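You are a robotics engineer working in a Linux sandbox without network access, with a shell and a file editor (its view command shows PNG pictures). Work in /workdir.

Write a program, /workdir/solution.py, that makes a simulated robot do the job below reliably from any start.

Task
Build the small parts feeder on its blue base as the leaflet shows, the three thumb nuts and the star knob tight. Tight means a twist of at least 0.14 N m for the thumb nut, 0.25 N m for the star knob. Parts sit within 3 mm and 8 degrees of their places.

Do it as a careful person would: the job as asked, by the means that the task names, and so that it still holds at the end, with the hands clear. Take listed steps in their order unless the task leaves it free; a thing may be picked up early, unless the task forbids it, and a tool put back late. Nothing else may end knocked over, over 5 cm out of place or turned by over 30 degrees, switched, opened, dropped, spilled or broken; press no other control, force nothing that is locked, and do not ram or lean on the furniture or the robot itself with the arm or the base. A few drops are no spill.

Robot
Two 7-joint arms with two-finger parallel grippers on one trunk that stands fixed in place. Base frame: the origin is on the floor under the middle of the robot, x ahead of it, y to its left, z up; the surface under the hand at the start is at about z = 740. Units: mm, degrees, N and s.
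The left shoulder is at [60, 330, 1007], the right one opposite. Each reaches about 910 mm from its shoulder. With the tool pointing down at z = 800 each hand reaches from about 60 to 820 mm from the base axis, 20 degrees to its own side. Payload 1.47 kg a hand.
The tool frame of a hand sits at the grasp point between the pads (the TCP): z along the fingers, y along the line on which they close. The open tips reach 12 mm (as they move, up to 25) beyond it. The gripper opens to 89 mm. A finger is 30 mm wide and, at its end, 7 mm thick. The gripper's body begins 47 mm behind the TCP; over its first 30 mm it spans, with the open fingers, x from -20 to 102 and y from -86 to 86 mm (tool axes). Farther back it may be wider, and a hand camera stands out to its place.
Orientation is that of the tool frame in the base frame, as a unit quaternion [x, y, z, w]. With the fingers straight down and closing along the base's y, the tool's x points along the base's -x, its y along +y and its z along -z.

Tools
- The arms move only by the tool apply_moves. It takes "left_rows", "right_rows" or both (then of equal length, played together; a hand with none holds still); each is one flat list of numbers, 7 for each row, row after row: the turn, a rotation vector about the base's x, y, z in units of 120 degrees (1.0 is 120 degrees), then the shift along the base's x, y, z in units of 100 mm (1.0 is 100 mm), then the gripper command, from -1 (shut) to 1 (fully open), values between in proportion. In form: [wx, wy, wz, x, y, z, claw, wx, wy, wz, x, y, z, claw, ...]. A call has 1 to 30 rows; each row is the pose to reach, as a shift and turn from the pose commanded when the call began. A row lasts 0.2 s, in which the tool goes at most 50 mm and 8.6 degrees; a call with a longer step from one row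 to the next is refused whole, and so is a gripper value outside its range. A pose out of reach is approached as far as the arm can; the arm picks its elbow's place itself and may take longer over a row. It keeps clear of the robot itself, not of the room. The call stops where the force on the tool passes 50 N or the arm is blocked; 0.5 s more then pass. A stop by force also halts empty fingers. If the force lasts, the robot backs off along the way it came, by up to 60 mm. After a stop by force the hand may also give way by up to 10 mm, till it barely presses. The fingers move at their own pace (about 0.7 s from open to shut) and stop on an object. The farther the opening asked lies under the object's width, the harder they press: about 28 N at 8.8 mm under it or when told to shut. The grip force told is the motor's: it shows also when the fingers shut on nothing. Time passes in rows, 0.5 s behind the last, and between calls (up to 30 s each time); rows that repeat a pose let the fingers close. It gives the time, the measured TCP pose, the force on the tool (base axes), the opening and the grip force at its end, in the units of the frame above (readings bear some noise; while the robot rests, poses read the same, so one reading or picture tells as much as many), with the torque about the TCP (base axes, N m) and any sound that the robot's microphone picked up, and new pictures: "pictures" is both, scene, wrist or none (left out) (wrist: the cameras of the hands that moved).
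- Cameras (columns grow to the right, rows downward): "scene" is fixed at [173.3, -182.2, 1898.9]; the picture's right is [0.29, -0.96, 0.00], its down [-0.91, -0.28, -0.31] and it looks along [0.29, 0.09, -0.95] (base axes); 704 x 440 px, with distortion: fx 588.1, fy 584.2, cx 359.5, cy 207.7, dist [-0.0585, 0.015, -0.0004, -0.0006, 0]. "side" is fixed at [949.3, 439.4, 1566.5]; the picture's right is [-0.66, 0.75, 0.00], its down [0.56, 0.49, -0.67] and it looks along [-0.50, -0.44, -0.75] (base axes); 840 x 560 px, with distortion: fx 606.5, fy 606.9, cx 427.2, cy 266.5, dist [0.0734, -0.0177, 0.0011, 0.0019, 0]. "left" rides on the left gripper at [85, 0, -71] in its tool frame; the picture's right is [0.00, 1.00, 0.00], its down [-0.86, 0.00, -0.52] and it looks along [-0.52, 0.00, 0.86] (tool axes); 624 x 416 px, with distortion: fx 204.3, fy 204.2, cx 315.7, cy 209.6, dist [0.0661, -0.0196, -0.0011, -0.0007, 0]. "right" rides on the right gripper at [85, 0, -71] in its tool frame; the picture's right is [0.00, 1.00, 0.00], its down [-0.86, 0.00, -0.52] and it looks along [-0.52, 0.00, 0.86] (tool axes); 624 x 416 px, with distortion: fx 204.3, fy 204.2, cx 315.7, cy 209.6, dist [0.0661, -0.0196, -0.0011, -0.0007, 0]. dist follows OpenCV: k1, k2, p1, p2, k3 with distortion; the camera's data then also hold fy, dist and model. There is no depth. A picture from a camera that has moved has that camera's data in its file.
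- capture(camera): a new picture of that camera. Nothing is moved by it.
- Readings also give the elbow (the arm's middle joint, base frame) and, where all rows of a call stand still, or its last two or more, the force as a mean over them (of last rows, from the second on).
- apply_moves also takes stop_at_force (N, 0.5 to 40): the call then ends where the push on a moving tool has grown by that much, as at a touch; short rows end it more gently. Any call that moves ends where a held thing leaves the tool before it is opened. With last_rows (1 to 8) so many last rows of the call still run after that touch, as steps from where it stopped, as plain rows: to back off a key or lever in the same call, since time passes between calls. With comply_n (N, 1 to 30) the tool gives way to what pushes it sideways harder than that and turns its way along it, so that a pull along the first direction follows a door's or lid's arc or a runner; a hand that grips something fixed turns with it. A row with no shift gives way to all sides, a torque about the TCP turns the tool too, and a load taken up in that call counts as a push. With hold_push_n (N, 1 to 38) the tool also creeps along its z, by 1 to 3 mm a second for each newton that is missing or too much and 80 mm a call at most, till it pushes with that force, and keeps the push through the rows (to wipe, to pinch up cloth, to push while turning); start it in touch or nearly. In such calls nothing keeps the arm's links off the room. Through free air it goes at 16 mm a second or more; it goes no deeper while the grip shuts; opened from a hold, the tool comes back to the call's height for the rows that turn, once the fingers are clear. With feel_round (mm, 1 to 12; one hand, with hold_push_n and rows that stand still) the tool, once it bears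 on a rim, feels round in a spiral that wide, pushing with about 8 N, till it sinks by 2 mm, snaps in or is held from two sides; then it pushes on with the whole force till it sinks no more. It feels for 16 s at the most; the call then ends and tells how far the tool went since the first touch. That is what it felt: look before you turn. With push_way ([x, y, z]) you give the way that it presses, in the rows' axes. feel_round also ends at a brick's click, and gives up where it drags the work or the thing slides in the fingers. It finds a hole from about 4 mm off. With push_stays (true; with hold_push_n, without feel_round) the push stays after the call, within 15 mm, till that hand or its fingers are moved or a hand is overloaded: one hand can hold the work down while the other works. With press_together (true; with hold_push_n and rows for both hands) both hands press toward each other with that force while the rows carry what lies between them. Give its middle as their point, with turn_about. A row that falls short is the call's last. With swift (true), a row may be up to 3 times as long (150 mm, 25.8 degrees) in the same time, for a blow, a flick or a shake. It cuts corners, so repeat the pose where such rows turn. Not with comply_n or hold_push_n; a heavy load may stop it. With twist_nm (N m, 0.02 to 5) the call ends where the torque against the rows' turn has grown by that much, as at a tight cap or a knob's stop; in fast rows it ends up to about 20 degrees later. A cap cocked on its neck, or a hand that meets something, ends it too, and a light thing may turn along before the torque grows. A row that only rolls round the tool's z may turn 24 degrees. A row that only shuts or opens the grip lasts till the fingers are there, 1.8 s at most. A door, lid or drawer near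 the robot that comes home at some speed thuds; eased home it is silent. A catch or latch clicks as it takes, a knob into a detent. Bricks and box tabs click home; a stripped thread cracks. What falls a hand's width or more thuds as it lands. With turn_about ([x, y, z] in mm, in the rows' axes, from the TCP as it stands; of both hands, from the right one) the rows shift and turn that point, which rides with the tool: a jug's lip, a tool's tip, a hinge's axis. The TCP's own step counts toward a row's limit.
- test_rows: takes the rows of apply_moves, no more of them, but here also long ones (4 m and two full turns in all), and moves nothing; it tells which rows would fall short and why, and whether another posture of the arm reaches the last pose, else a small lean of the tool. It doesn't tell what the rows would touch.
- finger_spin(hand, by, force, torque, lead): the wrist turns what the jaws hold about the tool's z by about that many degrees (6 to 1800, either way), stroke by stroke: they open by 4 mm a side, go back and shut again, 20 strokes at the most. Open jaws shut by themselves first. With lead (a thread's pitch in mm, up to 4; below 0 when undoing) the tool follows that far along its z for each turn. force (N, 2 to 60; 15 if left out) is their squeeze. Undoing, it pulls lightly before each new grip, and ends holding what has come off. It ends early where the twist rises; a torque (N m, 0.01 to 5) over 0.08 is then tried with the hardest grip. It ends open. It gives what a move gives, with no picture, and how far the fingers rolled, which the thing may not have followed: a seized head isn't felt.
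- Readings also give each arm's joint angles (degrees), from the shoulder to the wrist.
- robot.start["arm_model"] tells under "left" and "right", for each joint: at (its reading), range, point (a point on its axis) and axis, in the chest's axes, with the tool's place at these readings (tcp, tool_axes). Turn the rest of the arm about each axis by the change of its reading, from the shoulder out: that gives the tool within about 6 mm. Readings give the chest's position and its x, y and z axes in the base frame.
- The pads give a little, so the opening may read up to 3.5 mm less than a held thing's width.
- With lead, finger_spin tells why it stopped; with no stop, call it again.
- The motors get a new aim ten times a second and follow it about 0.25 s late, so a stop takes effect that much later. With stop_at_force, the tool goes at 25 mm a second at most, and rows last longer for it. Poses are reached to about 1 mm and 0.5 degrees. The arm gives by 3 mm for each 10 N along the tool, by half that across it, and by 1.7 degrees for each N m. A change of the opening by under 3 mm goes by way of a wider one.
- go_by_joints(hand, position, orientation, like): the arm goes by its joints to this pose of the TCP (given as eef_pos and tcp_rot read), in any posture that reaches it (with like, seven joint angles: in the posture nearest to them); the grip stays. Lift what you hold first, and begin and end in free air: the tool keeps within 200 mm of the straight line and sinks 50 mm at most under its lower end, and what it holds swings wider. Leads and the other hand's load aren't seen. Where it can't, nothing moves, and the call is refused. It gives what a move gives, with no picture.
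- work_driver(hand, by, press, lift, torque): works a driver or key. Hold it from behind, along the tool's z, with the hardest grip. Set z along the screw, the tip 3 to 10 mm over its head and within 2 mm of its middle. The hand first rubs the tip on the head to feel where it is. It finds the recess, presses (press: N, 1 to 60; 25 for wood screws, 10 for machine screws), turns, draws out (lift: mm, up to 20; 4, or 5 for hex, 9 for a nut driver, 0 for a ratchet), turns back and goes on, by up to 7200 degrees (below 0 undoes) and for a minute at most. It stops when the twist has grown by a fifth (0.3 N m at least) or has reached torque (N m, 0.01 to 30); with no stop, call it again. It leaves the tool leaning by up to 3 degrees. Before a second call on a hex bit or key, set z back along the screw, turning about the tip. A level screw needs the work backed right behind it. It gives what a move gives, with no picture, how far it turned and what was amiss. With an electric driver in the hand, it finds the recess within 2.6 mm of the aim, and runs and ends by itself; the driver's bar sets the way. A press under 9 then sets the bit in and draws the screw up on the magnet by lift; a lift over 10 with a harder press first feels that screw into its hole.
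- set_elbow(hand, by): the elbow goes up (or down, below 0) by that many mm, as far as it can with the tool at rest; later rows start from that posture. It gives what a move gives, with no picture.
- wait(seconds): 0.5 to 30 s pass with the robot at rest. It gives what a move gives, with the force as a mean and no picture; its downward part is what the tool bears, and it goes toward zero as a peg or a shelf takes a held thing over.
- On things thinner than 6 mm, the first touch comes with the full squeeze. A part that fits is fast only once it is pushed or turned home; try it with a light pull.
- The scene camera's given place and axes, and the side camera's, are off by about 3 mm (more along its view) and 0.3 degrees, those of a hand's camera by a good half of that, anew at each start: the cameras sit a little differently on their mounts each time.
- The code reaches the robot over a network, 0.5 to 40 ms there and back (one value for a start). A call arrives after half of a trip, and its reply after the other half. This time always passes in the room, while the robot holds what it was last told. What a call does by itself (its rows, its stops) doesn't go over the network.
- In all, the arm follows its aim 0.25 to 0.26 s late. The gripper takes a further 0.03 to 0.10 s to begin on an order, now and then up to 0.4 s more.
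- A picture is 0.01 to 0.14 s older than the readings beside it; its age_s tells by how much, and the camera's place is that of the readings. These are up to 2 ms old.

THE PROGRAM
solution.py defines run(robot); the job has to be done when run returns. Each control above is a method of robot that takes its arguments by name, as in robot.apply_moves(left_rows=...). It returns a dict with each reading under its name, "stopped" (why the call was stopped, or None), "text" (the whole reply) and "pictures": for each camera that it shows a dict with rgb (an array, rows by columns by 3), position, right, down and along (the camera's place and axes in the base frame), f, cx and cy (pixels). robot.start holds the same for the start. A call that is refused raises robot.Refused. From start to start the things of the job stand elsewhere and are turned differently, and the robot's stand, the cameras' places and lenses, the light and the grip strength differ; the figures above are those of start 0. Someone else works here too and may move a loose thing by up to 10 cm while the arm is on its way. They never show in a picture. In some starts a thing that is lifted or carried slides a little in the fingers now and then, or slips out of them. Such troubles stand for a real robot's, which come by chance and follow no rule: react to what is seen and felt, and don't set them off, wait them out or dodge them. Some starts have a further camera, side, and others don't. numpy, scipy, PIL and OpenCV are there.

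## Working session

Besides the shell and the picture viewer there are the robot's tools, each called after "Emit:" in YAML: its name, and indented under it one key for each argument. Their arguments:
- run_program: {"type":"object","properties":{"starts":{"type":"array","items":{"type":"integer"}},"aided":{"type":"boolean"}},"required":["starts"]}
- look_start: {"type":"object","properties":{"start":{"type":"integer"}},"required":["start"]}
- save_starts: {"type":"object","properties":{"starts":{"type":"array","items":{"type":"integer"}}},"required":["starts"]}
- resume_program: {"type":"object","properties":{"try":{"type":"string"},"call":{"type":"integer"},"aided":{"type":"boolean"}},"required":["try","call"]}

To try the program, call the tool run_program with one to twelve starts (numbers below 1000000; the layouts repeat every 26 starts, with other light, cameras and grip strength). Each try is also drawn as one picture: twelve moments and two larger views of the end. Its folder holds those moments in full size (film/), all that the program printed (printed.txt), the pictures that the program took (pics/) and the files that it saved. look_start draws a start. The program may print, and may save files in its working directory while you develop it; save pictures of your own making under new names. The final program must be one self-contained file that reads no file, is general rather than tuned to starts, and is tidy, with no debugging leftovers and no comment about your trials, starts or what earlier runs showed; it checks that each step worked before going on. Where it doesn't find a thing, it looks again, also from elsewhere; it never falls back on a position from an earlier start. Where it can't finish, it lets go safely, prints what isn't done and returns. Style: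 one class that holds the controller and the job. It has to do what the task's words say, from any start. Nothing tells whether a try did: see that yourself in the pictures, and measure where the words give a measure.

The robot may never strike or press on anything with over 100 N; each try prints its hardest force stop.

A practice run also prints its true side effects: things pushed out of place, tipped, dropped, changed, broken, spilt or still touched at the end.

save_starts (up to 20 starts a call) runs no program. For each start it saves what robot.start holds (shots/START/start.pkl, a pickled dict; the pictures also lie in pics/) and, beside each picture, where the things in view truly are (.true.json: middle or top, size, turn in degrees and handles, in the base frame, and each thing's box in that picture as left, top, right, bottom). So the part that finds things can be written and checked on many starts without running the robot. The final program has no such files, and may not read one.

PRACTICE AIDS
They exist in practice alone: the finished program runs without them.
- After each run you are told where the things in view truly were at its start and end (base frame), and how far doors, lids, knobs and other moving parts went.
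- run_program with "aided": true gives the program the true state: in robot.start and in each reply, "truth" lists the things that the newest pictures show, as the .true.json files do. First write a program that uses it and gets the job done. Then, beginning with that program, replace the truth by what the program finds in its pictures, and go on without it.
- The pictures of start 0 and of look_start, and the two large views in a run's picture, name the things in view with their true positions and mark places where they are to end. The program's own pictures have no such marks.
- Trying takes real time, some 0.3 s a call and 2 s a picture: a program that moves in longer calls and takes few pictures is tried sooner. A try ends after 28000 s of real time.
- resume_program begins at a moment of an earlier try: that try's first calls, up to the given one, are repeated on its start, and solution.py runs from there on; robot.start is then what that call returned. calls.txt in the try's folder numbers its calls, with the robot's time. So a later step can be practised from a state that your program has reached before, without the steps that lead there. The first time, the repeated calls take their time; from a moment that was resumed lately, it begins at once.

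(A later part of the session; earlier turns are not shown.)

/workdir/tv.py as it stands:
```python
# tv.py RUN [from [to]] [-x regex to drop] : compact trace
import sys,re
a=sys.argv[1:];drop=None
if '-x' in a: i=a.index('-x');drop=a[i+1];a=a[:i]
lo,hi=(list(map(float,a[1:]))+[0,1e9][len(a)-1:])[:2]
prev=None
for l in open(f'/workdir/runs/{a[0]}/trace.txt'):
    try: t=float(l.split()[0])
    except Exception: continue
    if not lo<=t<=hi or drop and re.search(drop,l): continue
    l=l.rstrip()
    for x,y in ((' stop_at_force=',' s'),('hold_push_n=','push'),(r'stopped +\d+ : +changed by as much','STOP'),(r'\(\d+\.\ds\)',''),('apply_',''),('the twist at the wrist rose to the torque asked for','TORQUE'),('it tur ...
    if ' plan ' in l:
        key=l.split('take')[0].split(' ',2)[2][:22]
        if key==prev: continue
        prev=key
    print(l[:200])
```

Emit:
run_program:
  starts: [57,58,60,63,67,70,72,77]
  aided: true

```text
start 57: the program ran to its end; ended at 1400 s after 943 calls; force stops 0; side effects: none; picture: runs/020_start57/film.png
truly, at the start (base frame, mm): feeder base middle [497.0, -111.0, 757.0], turned -90.0 degrees; magnet coil middle [656.0, 113.0, 773.0], turned -94.0 degrees; spring pack middle [278.0, -1.0, 784.0], turned 73.0 degrees; spring pack middle [698.0, -17.0, 784.0], turned -76.0 degrees; spring pack middle [340.0, -406.0, 756.0], turned -73.0 degrees; drive plate middle [382.0, 296.0, 777.0], turned 104.0 degrees; drive cover middle [595.0, 259.0, 784.0], turned 91.0 degrees; small feeder bowl middle [535.0, -520.0, 762.0], turned -79.0 degrees; centre cone middle [450.0, 63.0, 749.0], turned -86.0 degrees; clamp washer middle [342.0, -305.0, 758.0], turned -90.0 degrees; track wiper middle [423.0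, -272.0, 765.0], turned -56.0 degrees; air jet middle [290.0, -194.0, 757.0], turned 178.0 degrees; light gate middle [631.0, -212.0, 757.0], turned -36.0 degrees; thumb nut middle [314.0, -392.0, 747.0], turned -98.0 degrees; thumb nut middle [543.0, 14.0, 747.0], turned 4.0 degrees; thumb nut middle [370.0, -39.0, 755.0], turned 62.0 degrees
truly, at the end (base frame, mm): feeder base middle [497.0, -111.0, 757.0], turned -90.0 degrees; magnet coil middle [500.0, -111.0, 797.0], turned -90.0 degrees; spring pack middle [554.0, -111.0, 808.0], turned -90.0 degrees; spring pack middle [473.0, -157.0, 808.0], turned 149.0 degrees; drive plate middle [501.0, -110.0, 871.0], turned 30.0 degrees; drive cover middle [500.0, -110.0, 808.0], turned 28.0 degrees; small feeder bowl middle [496.0, -114.0, 890.0], turned -89.0 degrees; centre cone middle [501.0, -110.0, 881.0], turned -124.0 degrees; clamp washer middle [501.0, -110.0, 891.0], turned -42.0 degrees; track wiper middle [501.0, -24.0, 909.0], turned 90.0 degrees; air jet middle [430.0, -61.0, 909.0], turned 146.0 degrees; light gate middle [433.0, -158.0, 909.0], turned -144.0 degrees; thumb nut middle [468.0, -154.0, 848.0], turned -27.0 degrees; thumb nut middle [554.0, -118.0, 848.0], turned -46.0 degrees; thumb nut middle [479.0, -61.0, 848.0], turned 42.0 degrees; star knob middle [501.0, -110.0, 908.0], turned 154.0 degrees
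t 1400.0 cpu 92 MB 355

start 58: the program ran to its end; ended at 1328 s after 902 calls; force stops 0; side effects: none; picture: runs/020_start58/film.png
truly, at the start (base frame, mm): feeder base middle [500.0, -130.0, 757.0], turned -89.0 degrees; magnet coil middle [610.0, 109.0, 773.0], turned -46.0 degrees; spring pack middle [538.0, 128.0, 784.0], turned 33.0 degrees; spring pack middle [281.0, -43.0, 784.0], turned -109.0 degrees; spring pack middle [308.0, -184.0, 792.0], turned -96.0 degrees; drive plate middle [430.0, 258.0, 777.0], turned -9.0 degrees; drive cover middle [625.0, 265.0, 784.0], turned 92.0 degrees; small feeder bowl middle [527.0, -528.0, 762.0], turned -119.0 degrees; centre cone middle [520.0, 57.0, 749.0], turned 60.0 degrees; clamp washer middle [342.0, -305.0, 758.0], turned -90.0 degrees; track wiper middle [337.0, -382.0, 749.0], turned 23.0 degrees; air jet middle [499.0, -310.0, 765.0], turned -38.0 degrees; light gate middle [424.0, -290.0, 765.0], turned -5.0 degrees; thumb nut middle [321.0, 206.0, 747.0], turned 15.0 degrees; thumb nut middle [657.0, -58.0, 747.0], turned 8.0 degrees; thumb nut middle [539.0, -11.0, 747.0], turned 108.0 degrees
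truly, at the end (base frame, mm): feeder base middle [500.0, -130.0, 757.0], turned -89.0 degrees; magnet coil middle [504.0, -130.0, 797.0], turned -89.0 degrees; spring pack middle [477.0, -177.0, 808.0], turned 150.0 degrees; spring pack middle [557.0, -130.0, 808.0], turned -90.0 degrees; drive plate middle [503.0, -130.0, 871.0], turned -89.0 degrees; drive cover middle [504.0, -129.0, 808.0], turned 87.0 degrees; small feeder bowl middle [499.0, -134.0, 890.0], turned -89.0 degrees; centre cone middle [504.0, -130.0, 881.0], turned 52.0 degrees; clamp washer middle [503.0, -130.0, 891.0], turned -75.0 degrees; track wiper middle [501.0, -44.0, 909.0], turned 91.0 degrees; air jet middle [431.0, -82.0, 909.0], turned 147.0 degrees; light gate middle [437.0, -179.0, 909.0], turned -144.0 degrees; thumb nut middle [471.0, -174.0, 848.0], turned -109.0 degrees; thumb nut middle [557.0, -136.0, 848.0], turned -22.0 degrees; thumb nut middle [482.0, -80.0, 848.0], turned 78.0 degrees; star knob middle [503.0, -130.0, 908.0], turned -70.0 degrees
t 1328.4 cpu 73 MB 357

start 60: the program ran to its end; ended at 1768 s after 1165 calls; force stops 0; side effects: bf jet on the floor; bf gate on the floor; picture: runs/020_start60/film.png
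truly, at the start (base frame, mm): feeder base middle [489.0, -73.0, 757.0], turned -90.0 degrees; magnet coil middle [452.0, 68.0, 773.0], turned 3.0 degrees; spring pack middle [279.0, -132.0, 784.0], turned 90.0 degrees; spring pack middle [352.0, -121.0, 792.0], turned -70.0 degrees; spring pack middle [686.0, -76.0, 784.0], turned -88.0 degrees; drive plate middle [352.0, 279.0, 777.0], turned 177.0 degrees; drive cover middle [669.0, 246.0, 784.0], turned 88.0 degrees; small feeder bowl middle [501.0, -456.0, 762.0], turned -165.0 degrees; centre cone middle [517.0, 304.0, 749.0], turned 77.0 degrees; clamp washer middle [342.0, -255.0, 758.0], turned -90.0 degrees; track wiper middle [513.0, -178.0, 755.0], turned -99.0 degrees; air jet middle [630.0, -162.0, 757.0], turned -159.0 degrees; light gate middle [617.0, -2.0, 757.0], turned 36.0 degrees; thumb nut middle [340.0, -25.0, 755.0], turned -73.0 degrees; thumb nut middle [635.0, -107.0, 747.0], turned -168.0 degrees; thumb nut middle [515.0, 107.0, 747.0], turned 165.0 degrees
truly, at the end (base frame, mm): feeder base middle [492.0, -75.0, 757.0], turned -86.0 degrees; magnet coil middle [496.0, -75.0, 797.0], turned -86.0 degrees; spring pack middle [334.0, -128.0, 798.0], turned 95.0 degrees; spring pack middle [333.0, -36.0, 786.0], turned 88.0 degrees; spring pack middle [336.0, -71.0, 872.0], turned -90.0 degrees; drive plate middle [271.0, -78.0, 821.0], turned 95.0 degrees; drive cover middle [365.0, -78.0, 833.0], turned 80.0 degrees; small feeder bowl middle [253.0, -82.0, 817.0], turned -90.0 degrees; centre cone middle [262.0, -78.0, 822.0], turned 85.0 degrees; clamp washer middle [251.0, -79.0, 822.0], turned -88.0 degrees; track wiper middle [515.0, -181.0, 755.0], turned -105.0 degrees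; light gate middle [665.0, -233.0, 9.0], turned 48.0 degrees; thumb nut middle [293.0, -32.0, 792.0], turned -91.0 degrees; thumb nut middle [296.0, -78.0, 874.0], turned -166.0 degrees; thumb nut middle [294.0, -126.0, 793.0], turned 95.0 degrees; star knob middle [235.0, -78.0, 822.0], turned -86.0 degrees
Stopped: the track wiper would not go in. Not done: track wiper.
t 1767.9 cpu 196 MB 355

start 63: the program ran to its end; ended at 1433 s after 963 calls; force stops 0; side effects: none; picture: runs/020_start63/film.png
truly, at the start (base frame, mm): feeder base middle [456.0, -80.0, 757.0], turned -90.0 degrees; magnet coil middle [484.0, 95.0, 773.0], turned 144.0 degrees; spring pack middle [417.0, 103.0, 784.0], turned -179.0 degrees; spring pack middle [587.0, -24.0, 784.0], turned 177.0 degrees; spring pack middle [601.0, -95.0, 784.0], turned -4.0 degrees; drive plate middle [328.0, 372.0, 777.0], turned -75.0 degrees; drive cover middle [670.0, 254.0, 784.0], turned -107.0 degrees; small feeder bowl middle [421.0, -463.0, 762.0], turned 14.0 degrees; centre cone middle [328.0, 187.0, 749.0], turned 102.0 degrees; clamp washer middle [292.0, -255.0, 758.0], turned -90.0 degrees; track wiper middle [437.0, -243.0, 765.0], turned 164.0 degrees; air jet middle [255.0, -326.0, 749.0], turned -13.0 degrees; light gate middle [557.0, -245.0, 765.0], turned 124.0 degrees; thumb nut middle [354.0, -217.0, 747.0], turned -15.0 degrees; thumb nut middle [296.0, -187.0, 755.0], turned -21.0 degrees; thumb nut middle [255.0, -153.0, 755.0], turned 136.0 degrees
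truly, at the end (base frame, mm): feeder base middle [457.0, -80.0, 757.0], turned -90.0 degrees; magnet coil middle [460.0, -80.0, 797.0], turned 90.0 degrees; spring pack middle [434.0, -33.0, 808.0], turned 29.0 degrees; spring pack middle [432.0, -126.0, 808.0], turned 149.0 degrees; spring pack middle [514.0, -80.0, 808.0], turned -90.0 degrees; drive plate middle [460.0, -81.0, 871.0], turned 150.0 degrees; drive cover middle [460.0, -80.0, 808.0], turned -159.0 degrees; small feeder bowl middle [455.0, -84.0, 890.0], turned -90.0 degrees; centre cone middle [461.0, -81.0, 881.0], turned 30.0 degrees; clamp washer middle [460.0, -81.0, 891.0], turned -58.0 degrees; track wiper middle [461.0, 6.0, 909.0], turned 90.0 degrees; air jet middle [390.0, -31.0, 909.0], turned 145.0 degrees; light gate middle [393.0, -128.0, 909.0], turned -145.0 degrees; thumb nut middle [514.0, -87.0, 848.0], turned -158.0 degrees; thumb nut middle [439.0, -30.0, 848.0], turned -33.0 degrees; thumb nut middle [427.0, -123.0, 848.0], turned 139.0 degrees
t 1432.7 cpu 78 MB 376

start 67: the program ran to its end; ended at 887 s after 729 calls; force stops 0; side effects: none; picture: runs/020_start67/film.png
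truly, at the start (base frame, mm): feeder base middle [457.0, -130.0, 757.0], turned -90.0 degrees; magnet coil middle [587.0, -208.0, 773.0], turned -89.0 degrees; spring pack middle [589.0, -68.0, 784.0], turned 134.0 degrees; spring pack middle [256.0, 74.0, 792.0], turned -65.0 degrees; spring pack middle [374.0, -261.0, 759.0], turned -138.0 degrees; drive plate middle [330.0, 250.0, 777.0], turned 136.0 degrees; drive cover middle [573.0, 222.0, 784.0], turned -79.0 degrees; small feeder bowl middle [448.0, -540.0, 762.0], turned -142.0 degrees; centre cone middle [472.0, 41.0, 749.0], turned -168.0 degrees; clamp washer middle [292.0, -305.0, 758.0], turned -90.0 degrees; track wiper middle [230.0, -217.0, 757.0], turned -57.0 degrees; air jet middle [349.0, -308.0, 753.0], turned -93.0 degrees; light gate middle [431.0, -309.0, 765.0], turned 28.0 degrees; thumb nut middle [371.0, 0.0, 747.0], turned -115.0 degrees; thumb nut middle [540.0, 61.0, 747.0], turned 18.0 degrees; thumb nut middle [330.0, -171.0, 755.0], turned 7.0 degrees
truly, at the end (base frame, mm): feeder base middle [456.0, -130.0, 757.0], turned -90.0 degrees; magnet coil middle [460.0, -130.0, 797.0], turned -90.0 degrees; spring pack middle [514.0, -98.0, 800.0], turned -89.0 degrees; spring pack middle [467.0, -65.0, 788.0], turned 28.0 degrees; spring pack middle [433.0, -176.0, 808.0], turned 150.0 degrees; drive plate middle [501.0, -8.0, 815.0], turned 79.0 degrees; drive cover middle [573.0, 222.0, 784.0], turned -79.0 degrees; small feeder bowl middle [448.0, -540.0, 762.0], turned -142.0 degrees; centre cone middle [468.0, 58.0, 749.0], turned -165.0 degrees; clamp washer middle [292.0, -305.0, 758.0], turned -90.0 degrees; track wiper middle [230.0, -217.0, 757.0], turned -57.0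 degrees; air jet middle [349.0, -308.0, 753.0], turned -93.0 degrees; light gate middle [431.0, -309.0, 765.0], turned 28.0 degrees; thumb nut middle [588.0, -71.0, 750.0], turned -114.0 degrees; thumb nut middle [496.0, -153.0, 784.0], turned -175.0 degrees; thumb nut middle [520.0, -169.0, 784.0], turned -7.0 degrees
Stopped: the thumb nut is not to be found. Not done: thumb nut, thumb nut, thumb nut, drive cover, feeder bowl, centre cone, clamp washer, star knob, light gate, air jet, track wiper.
t 886.6 cpu 104 MB 349

start 70: the program ran to its end; ended at 1392 s after 935 calls; force stops 0; side effects: none; picture: runs/020_start70/film.png
truly, at the start (base frame, mm): feeder base middle [457.0, -80.0, 757.0], turned -90.0 degrees; magnet coil middle [511.0, 49.0, 773.0], turned 180.0 degrees; spring pack middle [367.0, 64.0, 784.0], turned 150.0 degrees; spring pack middle [323.0, -159.0, 792.0], turned 103.0 degrees; spring pack middle [345.0, 190.0, 751.0], turned 116.0 degrees; drive plate middle [351.0, 339.0, 777.0], turned 11.0 degrees; drive cover middle [642.0, 304.0, 784.0], turned -134.0 degrees; small feeder bowl middle [476.0, -460.0, 762.0], turned 44.0 degrees; centre cone middle [438.0, 73.0, 749.0], turned 163.0 degrees; clamp washer middle [292.0, -255.0, 758.0], turned -90.0 degrees; track wiper middle [608.0, -161.0, 757.0], turned 10.0 degrees; air jet middle [463.0, -187.0, 757.0], turned -91.0 degrees; light gate middle [381.0, -253.0, 765.0], turned -90.0 degrees; thumb nut middle [219.0, -114.0, 747.0], turned -177.0 degrees; thumb nut middle [308.0, -100.0, 755.0], turned -124.0 degrees; thumb nut middle [515.0, -254.0, 755.0], turned -13.0 degrees
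truly, at the end (base frame, mm): feeder base middle [457.0, -80.0, 757.0], turned -90.0 degrees; magnet coil middle [460.0, -80.0, 797.0], turned 90.0 degrees; spring pack middle [434.0, -33.0, 808.0], turned 29.0 degrees; spring pack middle [514.0, -80.0, 808.0], turned -91.0 degrees; spring pack middle [433.0, -126.0, 808.0], turned 149.0 degrees; drive plate middle [460.0, -80.0, 871.0], turned -90.0 degrees; drive cover middle [460.0, -81.0, 808.0], turned -157.0 degrees; small feeder bowl middle [455.0, -84.0, 890.0], turned -90.0 degrees; centre cone middle [461.0, -80.0, 881.0], turned 174.0 degrees; clamp washer middle [460.0, -80.0, 891.0], turned -69.0 degrees; track wiper middle [608.0, -161.0, 757.0], turned 10.0 degrees; air jet middle [457.0, -480.0, 757.0], turned 30.0 degrees; light gate middle [393.0, -128.0, 909.0], turned -143.0 degrees; thumb nut middle [427.0, -123.0, 848.0], turned -170.0 degrees; thumb nut middle [439.0, -30.0, 848.0], turned -172.0 degrees; thumb nut middle [514.0, -87.0, 848.0], turned -31.0 degrees
~~~^^^^^^^^^^^^^^^^^^^^^^^^^^^^^^^^^^^^^^^^^^^^^^^^
  File "solution.py", line 888, in likely_spots
    marked = grids[layers > 0.02]
             ~~~~~^^^^^^^^^^^^^^^
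IndexError: boolean index did not match indexed array along axis 1; size of axis is 107 but size of corresponding boolean axis is 4

t 1392.5 cpu 86 MB 366

start 72: the program ran to its end; ended at 1451 s after 974 calls; force stops 0; side effects: none; picture: runs/020_start72/film.png
truly, at the start (base frame, mm): feeder base middle [501.0, -99.0, 757.0], turned -90.0 degrees; magnet coil middle [586.0, 32.0, 773.0], turned -155.0 degrees; spring pack middle [345.0, 133.0, 756.0], turned 89.0 degrees; spring pack middle [277.0, -127.0, 784.0], turned -115.0 degrees; spring pack middle [307.0, -11.0, 792.0], turned -49.0 degrees; drive plate middle [409.0, 223.0, 778.0], turned -73.0 degrees; drive cover middle [640.0, 248.0, 784.0], turned 62.0 degrees; small feeder bowl middle [675.0, -481.0, 762.0], turned -178.0 degrees; centre cone middle [512.0, 36.0, 749.0], turned -98.0 degrees; clamp washer middle [342.0, -305.0, 758.0], turned -90.0 degrees; track wiper middle [533.0, -287.0, 765.0], turned 144.0 degrees; air jet middle [479.0, -486.0, 757.0], turned -15.0 degrees; light gate middle [666.0, -170.0, 757.0], turned 143.0 degrees; thumb nut middle [292.0, -283.0, 747.0], turned -129.0 degrees; thumb nut middle [639.0, -71.0, 747.0], turned -82.0 degrees; thumb nut middle [424.0, -265.0, 755.0], turned 128.0 degrees
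truly, at the end (base frame, mm): feeder base middle [501.0, -99.0, 757.0], turned -90.0 degrees; magnet coil middle [505.0, -99.0, 797.0], turned -90.0 degrees; spring pack middle [477.0, -145.0, 808.0], turned 149.0 degrees; spring pack middle [478.0, -52.0, 808.0], turned 29.0 degrees; spring pack middle [558.0, -99.0, 808.0], turned -91.0 degrees; drive plate middle [505.0, -98.0, 871.0], turned -90.0 degrees; drive cover middle [504.0, -98.0, 808.0], turned 24.0 degrees; small feeder bowl middle [500.0, -102.0, 890.0], turned -90.0 degrees; centre cone middle [506.0, -98.0, 881.0], turned -95.0 degrees; clamp washer middle [505.0, -98.0, 891.0], turned -51.0 degrees; track wiper middle [505.0, -12.0, 909.0], turned 90.0 degrees; air jet middle [434.0, -48.0, 909.0], turned 145.0 degrees; light gate middle [438.0, -146.0, 909.0], turned -145.0 degrees; thumb nut middle [472.0, -142.0, 848.0], turned 143.0 degrees; thumb nut middle [558.0, -106.0, 848.0], turned -112.0 degrees; thumb nut middle [484.0, -49.0, 848.0], turned 106.0 degrees
t 1451.3 cpu 80 MB 363

start 77: the program ran to its end; ended at 1966 s after 1409 calls; force stops 0; side effects: none; picture: runs/020_start77/film.png
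truly, at the start (base frame, mm): feeder base middle [550.0, -88.0, 757.0], turned -95.0 degrees; magnet coil middle [651.0, 112.0, 773.0], turned -79.0 degrees; spring pack middle [330.0, 58.0, 784.0], turned -24.0 degrees; spring pack middle [332.0, -94.0, 784.0], turned -39.0 degrees; spring pack middle [684.0, 17.0, 784.0], turned 81.0 degrees; drive plate middle [424.0, 244.0, 777.0], turned 164.0 degrees; drive cover middle [722.0, 311.0, 784.0], turned -49.0 degrees; small feeder bowl middle [602.0, -452.0, 762.0], turned -149.0 degrees; centre cone middle [565.0, 139.0, 749.0], turned -163.0 degrees; clamp washer middle [392.0, -255.0, 758.0], turned -90.0 degrees; track wiper middle [458.0, -280.0, 757.0], turned -168.0 degrees; air jet middle [689.0, -182.0, 757.0], turned -114.0 degrees; light gate middle [373.0, -327.0, 753.0], turned 110.0 degrees; thumb nut middle [473.0, -218.0, 755.0], turned 35.0 degrees; thumb nut middle [496.0, 78.0, 747.0], turned -22.0 degrees; thumb nut middle [355.0, -189.0, 755.0], turned -74.0 degrees
truly, at the end (base frame, mm): feeder base middle [550.0, -88.0, 757.0], turned -95.0 degrees; spring pack middle [531.0, -39.0, 808.0], turned 24.0 degrees; spring pack middle [607.0, -93.0, 808.0], turned -95.0 degrees; drive plate middle [554.0, -88.0, 871.0], turned 145.0 degrees; drive cover middle [553.0, -87.0, 808.0], turned -100.0 degrees; small feeder bowl middle [549.0, -91.0, 890.0], turned -95.0 degrees; centre cone middle [555.0, -88.0, 881.0], turned 177.0 degrees; clamp washer middle [554.0, -88.0, 891.0], turned -78.0 degrees; track wiper middle [562.0, -2.0, 909.0], turned 85.0 degrees; air jet middle [488.0, -32.0, 909.0], turned 140.0 degrees; light gate middle [483.0, -129.0, 909.0], turned -151.0 degrees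; thumb nut middle [517.0, -128.0, 848.0], turned -71.0 degrees; star knob middle [554.0, -88.0, 908.0], turned -32.0 degrees
t 1966.0 cpu 162 MB 340
```

```bash
cd /workdir; grep -n "def likely_spots" -A48 src/d_search.py; for s in 60 67; do echo == $s; grep -E "lose|False|FAILED|REFUSED|LOST|audit|gone|None|====" runs/020_start$s/trace.txt | cut -c1-170 | head -60; done
```

```text
207:def likely_spots(model, views, area, others, count, heights=(0,)):
208-    """The likeliest places for a model's anchor, if it rests at one of the heights above the table."""
209-    anchor = anchor_of(model)
210-    if model.mark:
211-        levels = np.unique(np.add.outer(heights, range(6, 50, 8)) // 8 * 8 + 6)
212-        grids = np.array([grid_over(area, 3, TABLE + level) for level in levels])
213-        layers = [colour_layer(views, model.mark, grid) for grid in grids]
214-        layers = np.array([layer - cv2.blur(layer, (35, 35)).clip(0) for layer in layers])
215-        marked = grids[layers > 0.02]
216-        gaps = distance(others, marked)
217-        layers[layers > 0.02] *= (gaps > 1) & (np.minimum(gaps, marked[:, 2] - TABLE) < 50)
218-        best = layers.max(0)
219-        peaks = (layers == best) & (best == cv2.dilate(best, np.ones((9, 9)))) & (best > 0.02)
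220-        spots = grids[peaks][np.argsort(-layers[peaks])]
221-    else:
222-        step = np.clip(model.radius / 9, 4, 14)
223-        grid = np.vstack([grid_over(area, step, TABLE + anchor[2] + z).reshape(-1, 3) for z in heights])
224-        grid = grid[np.minimum(distance(others, grid), grid[:, 2] - TABLE) < anchor[2] + 20]
225-        fixture = model.period is None
226-        poses = spread_over(attitudes(model, False)[::2] if fixture else np.eye(3)[None], anchor, grid)
227-        probes = placed(poses, surface_points(model, int(model.radius / 10)))
228-        inside = distance(others, probes.reshape(-1, 3)).reshape(len(poses), -1) < (4 if fixture else -1)
229-        poses = poses[inside.mean(1) < 0.15]
230-        seeds = distinct(model, poses, rate(model, poses, views, step * 0.4, 40 if fixture else 16), 40 + 4 * count, 2 * step)
231-        seeds, scores = climb(model, seeds, views, step * np.array([0.5, 0.3]), (1, 1, 0, 0, 0, fixture))
232-        poses = distinct(model, seeds, scores, count, model.radius / 3)
233-        spots = poses[:, :3, :3] @ anchor + poses[:, :3, 3]
234-    return spots[distance(others, spots) > -1][:count]
235-
236-
237-def best_along(model, place, views, moves, count):
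238-    """Of a series of turns or slides, those at which the few features that tell them apart match best."""
239-    edges, surface = model.edges, model.surface
240-    way = unit(apply(inverse(moves[0]) @ moves[1], edges[:, :3]) - edges[:, :3])
241-    edges = draw_evenly(edges, edges[:, 6] * (np.abs(dot(way, edges[:, 3:6])) < 0.9) * (norm(edges[:, 7:10]) == 0), 150)
242-    boxes = [s for s in model.solids if s.kind == "box" and s.drawn]
243-    surface = surface[(surface[:, 5] > 0.9) & (distance(boxes, surface[:, :3]) < 0.1)]
244-    samples = np.array([homogeneous(edges[:, :3], 1), homogeneous(edges[:, 3:6], 0)])
245-    poses, total = place @ np.array(moves), 0
246-    for view in views:
247-        scale = view.focal / norm(view.pose[:3, 3] - apply(place, model.centre))
248-        match = edge_match(view, *in_picture(view, poses, samples), scale * model.radius ** 0.5 / 8) + hole_match(model, view, poses)
249-        if len(surface) and model.period:
250-            bins = sample(view.bins, *project(view, placed(poses, surface[:, :3]))[:2])
251-            match += 0.3 * VOTES[surface[:, 7].astype(int), bins].mean(1)
252-        total += min(scale, 1.2) ** 2 * match
253-    return distinct(model, poses, total, count, 8)
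254-
255-
== 60
  141.9 #106 seated magnet coil True q0.77 off[-0.2  0.6  0.7  0.1  0.1  0. ] truth d[-0.5 -0.5 -0.2] y-90.0 t0 ==== (0.0s)
  184.8 #142 seated spring pack True q1.31 off[ 0.4  0.3  0.4  0.1 -0.   0.2] truth d[0.1 0.5 0.4] y-89.0 t0 ==== (0.0s)
  232.1 #179 seated spring pack True q1.58 off[ 0.2  0.1 -0.1  0.3 -0.   0. ] truth d[0.  0.1 0.3] y31.0 t0 ==== (0.0s)
  278.1 #216 seated spring pack True q1.28 off[ 0.  -0.5 -0.1 -0.1  0.1 -1.4] truth d[-0.5 -0.2  0.5] y150.0 t0 ==== (0.0s)
  288.4 #226 seated magnet coil True q0.83 off[-0.2  0.5  0.7  0.   0.2  0.5] truth d[-0.5 -0.4 -0.2] y-90.0 t0 ==== (0.0s)
  288.4 #226 seated spring pack True q1.09 off[ 0.4  0.5  0.   0.  -0.1 -0.5] truth d[0.1 0.5 0.4] y-89.0 t0 ==== (0.0s)
  288.4 #226 seated spring pack True q0.92 off[ 0.3  0.1  0.3  0.2 -0.  -0.1] truth d[0.1 0.1 0.3] y31.0 t0 ==== (0.0s)
  288.4 #226 seated spring pack True q0.93 off[ 0.2 -0.1  0.   0.   0.  -0.3] truth d[-0.3  0.4  0.5] y150.0 t0 ==== (0.0s)
  337.2 #263 seated drive plate True q1.94 off[ 0.1  0.8  0.3 -0.   0.   0.1] truth d[0.2 0.1 0.2] y150.0 t0 ==== (0.0s)
  560.4 #356 seated thumb nut True q1.49 off[-0.8 -0.   0.5  0.2  0.1 -0. ] truth d[-0.4  0.8  0.5] y171.0 t0 ==== (0.0s)
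  744.2 #444 seated thumb nut True q1.64 off[-0.5 -0.3  0.7  0.2  0.2 -0. ] truth d[-0.7  0.4  0.3] y-123.0 t0 ==== (0.0s)
  926.0 #534 seated thumb nut True q1.78 off[-1.   0.1  0.8  0.1  0.1 -0. ] truth d[-0.2  0.2  0.4] y151.0 t0 ==== (0.0s)
  970.8 #569 seated drive cover True q1.94 off[-0.3  1.2 -0.  -0.1  0.1 -0. ] truth d[-0.7 -0.4 -0.1] y38.0 t0 ==== (0.0s)
 1017.7 #604 seated feeder bowl True q1.31 off[ 0.6  0.   0.4 -0.1  0.2  0.8] truth d[-0.4 -0.3  0.1] y-89.0 t0 ==== (0.0s)
 1042.1 #620 pick centre cone False o67.7 g0.3 F[-0.4, 0.8, 0.1]  (0.1s)
 1048.4 #626 inspect centre cone left 2v q-1.10LOST[516.9 303.8 740.0 y-146.1 t0.0] truth d[-92.   23.7   0. ] y78.0 t0 (1.0s)
 1048.4 #626 audit centre cone (0.0s)
 1096.0 #664 seated centre cone True q1.46 off[ 0.3  0.1  0.5  0.   0.1 -0. ] truth d[ 0.4 -0.2  0. ] y15.0 t0 ==== (0.0s)
 1138.2 #699 seated clamp washer True q1.22 off[0.2 0.  0.6 0.2 0.1 0. ] truth d[ 0.1 -0.2  0.5] y-52.0 t0 ==== (0.0s)
 1264.5 #766 seated star knob True q1.03 off[ -0.5  -0.5  -0.3   0.1   0.1 -27.8]  ==== (0.0s)
 1307.7 #804 seated light gate True q1.48 off[ 0.1 -0.4 -0.5  0.1  0.  -0.2] truth d[0.3 0.8 0. ] y-144.0 t0 ==== (0.0s)
 1353.6 #839 seated air jet True q1.29 off[-0.1 -0.1 -0.2  0.1  0.1 -1.2] truth d[-0.1 -0.2 -0.1] y146.0 t0 ==== (0.0s)
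 1353.6 #839 plan track wiper REST None (1.8s)
 1366.9 #849 plan track wiper REST None (2.0s)
 1379.6 #858 plan track wiper REST None (2.0s)
 1393.8 #867 plan track wiper REST None (1.9s)
 1407.7 #878 plan track wiper REST None (2.1s)
 1419.0 #888 plan track wiper REST None (1.8s)
 1436.6 #901 plan track wiper REST None (2.7s)
 1449.3 #911 plan track wiper REST None (2.4s)
 1461.6 #921 plan track wiper REST None (2.7s)
 1476.4 #931 plan track wiper REST None (2.7s)
 1490.4 #940 plan track wiper REST None (2.6s)
 1504.3 #949 plan track wiper REST None (2.8s)
 1518.5 #958 plan track wiper REST None (2.3s)
 1533.2 #967 plan track wiper REST None (2.3s)
 1548.1 #978 plan track wiper REST None (2.5s)
 1560.3 #988 plan track wiper REST None (2.7s)
 1576.2 #1001 plan track wiper REST None (2.5s)
 1589.8 #1011 plan track wiper REST None (2.4s)
 1603.3 #1021 plan track wiper REST None (2.5s)
 1619.9 #1034 plan track wiper REST None (2.4s)
 1634.4 #1047 plan track wiper REST None (2.5s)
 1648.7 #1060 plan track wiper REST None (2.4s)
 1662.6 #1073 plan track wiper REST None (2.6s)
 1678.4 #1086 plan track wiper REST None (2.4s)
 1692.2 #1099 plan track wiper REST None (2.5s)
 1706.3 #1112 plan track wiper REST None (2.3s)
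 1719.9 #1125 plan track wiper REST None (2.2s)
 1733.6 #1138 plan track wiper REST None (2.3s)
 1747.1 #1151 plan track wiper REST None (2.2s)
 1761.7 #1164 plan track wiper REST None (2.3s)
== 67
  147.1 #110 seated magnet coil True q1.06 off[0.1 0.4 0.6 0.1 0.  0.4] truth d[-0.1 -0.3 -0.1] y-90.0 t0 ==== (0.0s)
  187.9 #144 seated spring pack True q1.29 off[ 0.5  0.1 -0.5  0.1 -0.1 -0. ] truth d[0.4 0.6 0.4] y-90.0 t0 ==== (0.0s)
  237.2 #179 seated spring pack True q1.41 off[ 0.3  0.  -0.2  0.2 -0.  -0.4] truth d[-0.7  0.3  0.3] y30.0 t0 ==== (0.0s)
  323.1 #248 seated spring pack True q1.21 off[ 0.1  0.   0.   0.3 -0.   1.3] truth d[0.3 1.  0.5] y150.0 t0 ==== (0.0s)
  332.7 #259 seated magnet coil True q0.87 off[ 0.2 -0.1  0.8 -0.2  0.   0.3] truth d[-0.2 -0.5 -0.1] y-90.0 t0 ==== (0.0s)
  332.7 #259 seated spring pack True q1.08 off[ 0.4 -0.3 -0.1 -0.   0.1  0.1] truth d[0.1 0.5 0.4] y-90.0 t0 ==== (0.0s)
  332.7 #259 seated spring pack True q0.91 off[ 0.3 -0.6  0.9  0.2  0.   0.2] truth d[-0.3  0.2  0.3] y30.0 t0 ==== (0.0s)
  332.7 #259 seated spring pack True q1.11 off[ 0.  -0.3  0.5  0.1  0.3  1.3] truth d[-0.1  0.9  0.5] y150.0 t0 ==== (0.0s)
  376.1 #296 seated drive plate True q1.83 off[-0.4  0.1 -0.4 -0.1  0.   0.2] truth d[-0.2  0.5  0.3] y150.0 t0 ==== (0.0s)
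  432.7 #333 tighten False (0.0s)
  450.1 #353 inspect thumb nut left 3v q-0.90LOST[515.3 -136.9 838.0 y-150.2 t0.0] truth d[ 3.4 24.  61.4] y-3.0 t90 (1.0s)
  450.1 #353 audit thumb nut (0.0s)
  483.1 #374 gone centre cone (0.0s)
  483.1 #374 audit centre cone (0.0s)
  535.1 #414 tighten False (0.0s)
  553.8 #433 inspect thumb nut right 3v q-0.44LOST[513.0 -137.8 839.3 y59.8 t0.0] truth d[-4.1 11.3 49.7] y124.0 t43 (1.1s)
  553.8 #433 audit thumb nut (0.0s)
  566.5 #444 seated thumb nut False q1.10 off[  -0.7  -17.4  -57.8   -2.8 -123.4  123.4] truth d[ 1.   0.4 -0.8] y-3.0 t90 (0.0s)
  566.5 #444 plan thumb nut REST None (3.6s)
  617.1 #479 tighten False (0.0s)
  638.3 #499 inspect thumb nut right 3v q-0.65LOST[513.1 -138.2 840.6 y119.7 t0.0] truth d[17.  14.8 64. ] y-175.0 t90 (1.1s)
  638.3 #499 gone thumb nut (0.0s)
  638.3 #499 audit thumb nut thumb nut (0.0s)
  672.7 #527 gone thumb nut (0.0s)
  672.7 #527 audit thumb nut (0.0s)
  681.8 #537 inspect thumb nut right 3v q0.45LOST[659.8 -125.5 757.5 y172.3 t90.0] truth d[ 79.1 -55.6   7.5] y-114.0 t90 (1.4s)
  681.8 #537 audit thumb nut (0.0s)
  696.4 #549 inspect thumb nut right 3v q-0.18LOST[523.0 -166.9 801.2 y-163.4 t180.0] truth d[2.9 2.1 9.8] y-7.0 t90 (1.6s)
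  708.6 #559 inspect thumb nut right 3v q0.65LOST[495.0 -145.2 784.7 y92.3 t90.0] truth d[-0.3  0.4  0.7] y-175.0 t90 (1.4s)
  717.8 #568 inspect thumb nut right 3v q-0.09LOST[600.5 -74.7 757.5 y165.1 t90.0] truth d[ 5.6 -1.   7.5] y-114.0 t90 (1.2s)
  756.9 #605 inspect thumb nut right 3v q0.16LOST[364.5 -130.8 768.9 y-127.8 t104.4] truth d[-124.3   22.3  -16.9] y-175.0 t90 (1.3s)
  768.7 #616 inspect thumb nut right 3v q-0.31LOST[598.1 -76.7 754.0 y175.8 t90.0] truth d[ 2.7 -5.5  4. ] y-114.0 t90 (1.6s)
  781.5 #628 inspect thumb nut right 3v q0.72LOST[495.0 -146.1 784.1 y7.7 t90.0] truth d[ 0.1 -0.5  0.2] y-175.0 t90 (1.6s)
  792.2 #638 inspect thumb nut right 3v q0.07LOST[519.1 -169.1 801.1 y167.8 t180.0] truth d[-0.9 -0.   9.7] y-7.0 t90 (1.5s)
  828.7 #677 inspect thumb nut right 3v q-0.30LOST[520.7 -166.7 789.7 y62.4 t90.0] truth d[-0.6 -5.   5.7] y-7.0 t90 (1.7s)
  841.2 #689 inspect thumb nut right 3v q0.72LOST[496.4 -147.6 784.8 y104.7 t90.0] truth d[ 0.9 -1.9  0.8] y-175.0 t90 (1.6s)
  881.3 #727 inspect thumb nut right 3v q0.67LOST[494.4 -147.2 784.3 y109.5 t90.0] truth d[ 0.6 -1.3  0.3] y-175.0 t90 (1.7s)
```

View /workdir/runs/020_start60/film.png

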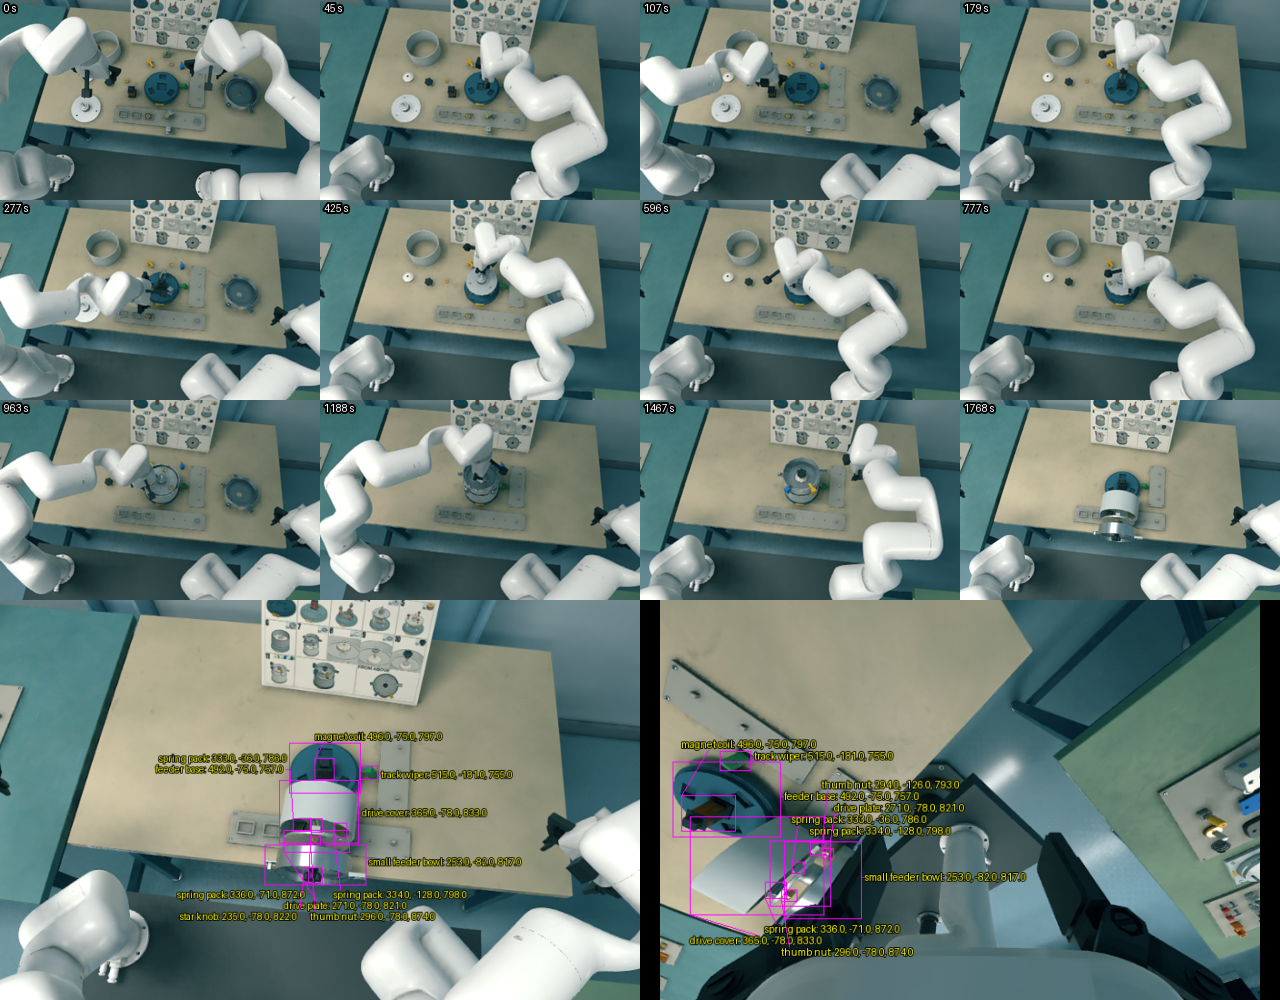

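```bash
cd /workdir; cat q6.py; python3 q6.py runs/020_start60 | cut -c1-260 | tail -20; tail -8 runs/020_start60/trace.txt | cut -c1-220
```

```text
# unexpected motion of things that are not held: q6.py RUN...
from lg import *
for run in sys.argv[1:]:
    L=load(run);prev={};held=None;out=[];tprev={}
    T=open(f'runs/{run}/trace.txt').read().split('\n');ev=[]
    for l in T:
        w=l.split()
        if len(w)>4 and w[2]=='pick': ev.append((int(w[1][1:]),l.split('pick ')[1].split(' True')[0].split(' False')[0]))
    drops=[int(l.split()[1][1:]) for l in T if ' lose ' in l];t=0
    for i,e in enumerate(L):
        t=e['r'].get('t',t)
        cur=[n for j,n in ev if j<=i+8][-2:]
        by={}
        for x in e['r'].get('truth') or []: by.setdefault(x['name'],[]).append(x)
        for n,X in by.items():
            for x in X:
                c=np.array(x['centre']);P=prev.setdefault(n,[])
                k=min(range(len(P)),key=lambda k:norm(P[k][0]-c)) if P else None
                many=n.endswith(('nut','pack'))
                if k is None or many and norm(P[k][0]-c)>25: P.append((c,x['tilt'],i));continue
                d=norm(P[k][0]-c)
                if (d>2.5 or abs(P[k][1]-x['tilt'])>4) and not any(n.endswith(m) for m in cur) and not any(P[k][2]-1<=j<=i+1 for j in drops):
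                    out.append(f"{t:.0f}#{P[k][2]}-{i} {n.split()[-1]} {P[k][0].astype(int)}->{c.astype(int)} t{x['tilt']} while {cur[-1].split()[-1] if cur else ''}")
                P[k]=(c,x['tilt'],i)
    print(run,len(out));print('  '+'\n  '.join(out[:int(os.environ.get('N',10))]))
    del L
 1719.9 #1125 plan track wiper REST None (2.2s)
 1733.6 #1138 inspect track wiper right 3v q1.07[510.2 -195.7 744.2 y73.4 t27.0] truth d[-0.4  0.5  0.2] y-105.0 t29 (1.9s)
 1733.6 #1138 plan track wiper REST None (2.3s)
 1747.1 #1151 inspect track wiper right 3v q1.07[510.4 -195.4 744.2 y72.8 t26.8] truth d[-0.3  0.7  0.3] y-105.0 t29 (1.8s)
 1747.1 #1151 plan track wiper REST None (2.2s)
 1761.7 #1164 inspect track wiper right 3v q1.09[510.2 -195.6 744.2 y73.4 t27.1] truth d[-0.5  0.6  0.2] y-105.0 t29 (1.9s)
 1761.7 #1164 plan track wiper REST None (2.3s)
 1767.9 #1165 ENDTraceback (most recent call last):
  File "/workdir/q6.py", line 4, in <module>
    L=load(run);prev={};held=None;out=[];tprev={}
  File "/workdir/lg.py", line 6, in load
    L=[];f=open(f'/workdir/runs/{d}/log.pkl','rb')
           ~~~~^^^^^^^^^^^^^^^^^^^^^^^^^^^^^^^^^^^
FileNotFoundError: [Errno 2] No such file or directory: '/workdir/runs/runs/020_start60/log.pkl'
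```

```bash
cd /workdir; python3 tv.py 020_start67 376 452 | cut -c1-230; python3 tv.py 020_start67 500 540 | cut -c1-230;  python3 q6.py runs/020_start67 | cut -c1-200 | tail -20
```

```text
376 #296 seated plate True q1.83 off[-0.4 0.1 -0.4 -0.1 0 0.2] truth d[-0.2 0.5 0.3] y150.0 t0 ==== 
376 #296 plan nut FIT left c3.4 w19 take[329.8 -170.3 779.3 y-171.3 t180.0] o33 leave[513.7 -136.9 872.3 y179.8 t179.9] o33 goal[513.7 -136.9 841.0 y-150.2 t0.1] 
388 #307 inspect nut left 3v q1.73[330.0 -170.7 748.0 y-141.3 t0.0] truth d[0 0.2 0.4] y7.0 t0 
388 #307 plan nut FIT left c2.7 w19 take[330.0 -170.7 779.3 y-171.3 t180.0] o33 leave[513.7 -136.9 872.3 y179.8 t179.9] o33 goal[513.7 -136.9 841.0 y-150.2 t0.1] 
402 #316 pick nut True o19.2 g27.7 F[0.7 1.2 -1.1] held d[0 -0.2 -0.3] t0/1 
405 #321 sight [-1.6 0 -0.1 0 0.5 0 ] o19.2 held d[1.1 0.3 -0.1] t0/2 
407 #324 sight [0 0 0 0 0 0] o19.2 held d[0.8 -0.3 -0.9] t0/2 
408 #326 s3 [512.5 -137.1 886.4] F [0.5 0.7 1.2] o 19.2 STOP held d[1 -0.3 -0.2] t0/2
409 #327 push4 [513.1 -137.7 882.8] F [-0.6 -1.9 2.7] o 19.2 held d[1.6 0 -0.8] t0/1
416 #328 push4 [513.6 -135.7 880.3] F [0.1 1.3 3.6] o 19.2 held d[1.2 0 -0.3] t0/1
422 #328 insert True at[1.5 1 8.3 -0.3 -0.2 -0.2] held d[1.2 0 -0.3] t0/1 
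422 #328 free_roll (-60 30) 
422 #329 push4 [512.7 -136.1 863.8] F [-0.5 0.8 -0.4] o 19.2 held d[0.9 -1 -0.8] t0/2
430 #333 twist_nm=0.1 [514.3 -136.2 871.8] F [0.3 -0.5 -0.1] o 8.2 T0.0 g0.1 j-158.9 [512.0 -161.0 784.0] y-3.0 base[([456.0 -130.0] -90.0)]
432 #333 tighten False 
450 #353 inspect nut left 3v q-0.90LOST[515.3 -136.9 838.0 y-150.2 t0.0] truth d[3.4 24 61.4] y-3.0 t90 
450 #353 audit nut 
450 #353 spot nut q0.60[662.9 -126.3 747.6 y-9.6 t43.0]; q0.00[352.9 -115.3 743.8 y-56.7 t43.0]; q-0.31[511.5 -153.7 785.7 y-93.0 t90.0]; q-0.33[441.0 -83.1 850.7 y151.3 t90.0]; q-0.52[667.6 -149.1 79
502 #392 inspect nut right 3v q1.92[370.4 0.3 740.0 y94.9 t0.0] truth d[-0.6 0.3 0.4] y-115.0 t0 
502 #392 plan nut FIT right c2.5 w19 take[370.4 0.3 771.3 y34.9 t180.0] o33 leave[513.5 -137.1 872.3 y-0.2 t179.9] o33 goal[513.5 -137.1 841.0 y59.8 t0.1] 
514 #400 pick nut True o19.6 g28.3 F[-1.3 0.0 0.0] held d[-0.4 0.2 -0.1] t0/0 
517 #404 sight [-0.6 -0.2 -0.1 0 0.2 0 ] o19.6 held d[-1.2 0.3 0 ] t0/0 
520 #407 sight [0 0 0 0 0 0] o19.6 held d[-0.9 0.1 -0.2] t0/0 
523 #409 insert True at[0.1 1.1 -1.4 0 -0.1 0.1] held d[-0.5 0.1 0 ] t0/0 
523 #409 free_roll (-60 70) 
523 #410 push4 [514.1 -136.2 829.8] F [-0.6 -2.2 1.9] o 19.6 held d[-0.8 1 -0.8] t0/0
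532 #414 twist_nm=0.1 [514.6 -136.6 871.9] F [-0.3 -1.0 0.8] o 8.7 T0.01 g0.0 j93.1 [517.0 -149.0 797.0] y124.0 base[([456.0 -130.0] -90.0)]
535 #414 tighten False Traceback (most recent call last):
  File "/workdir/q6.py", line 4, in <module>
    L=load(run);prev={};held=None;out=[];tprev={}
  File "/workdir/lg.py", line 6, in load
    L=[];f=open(f'/workdir/runs/{d}/log.pkl','rb')
           ~~~~^^^^^^^^^^^^^^^^^^^^^^^^^^^^^^^^^^^
FileNotFoundError: [Errno 2] No such file or directory: '/workdir/runs/runs/020_start67/log.pkl'
```

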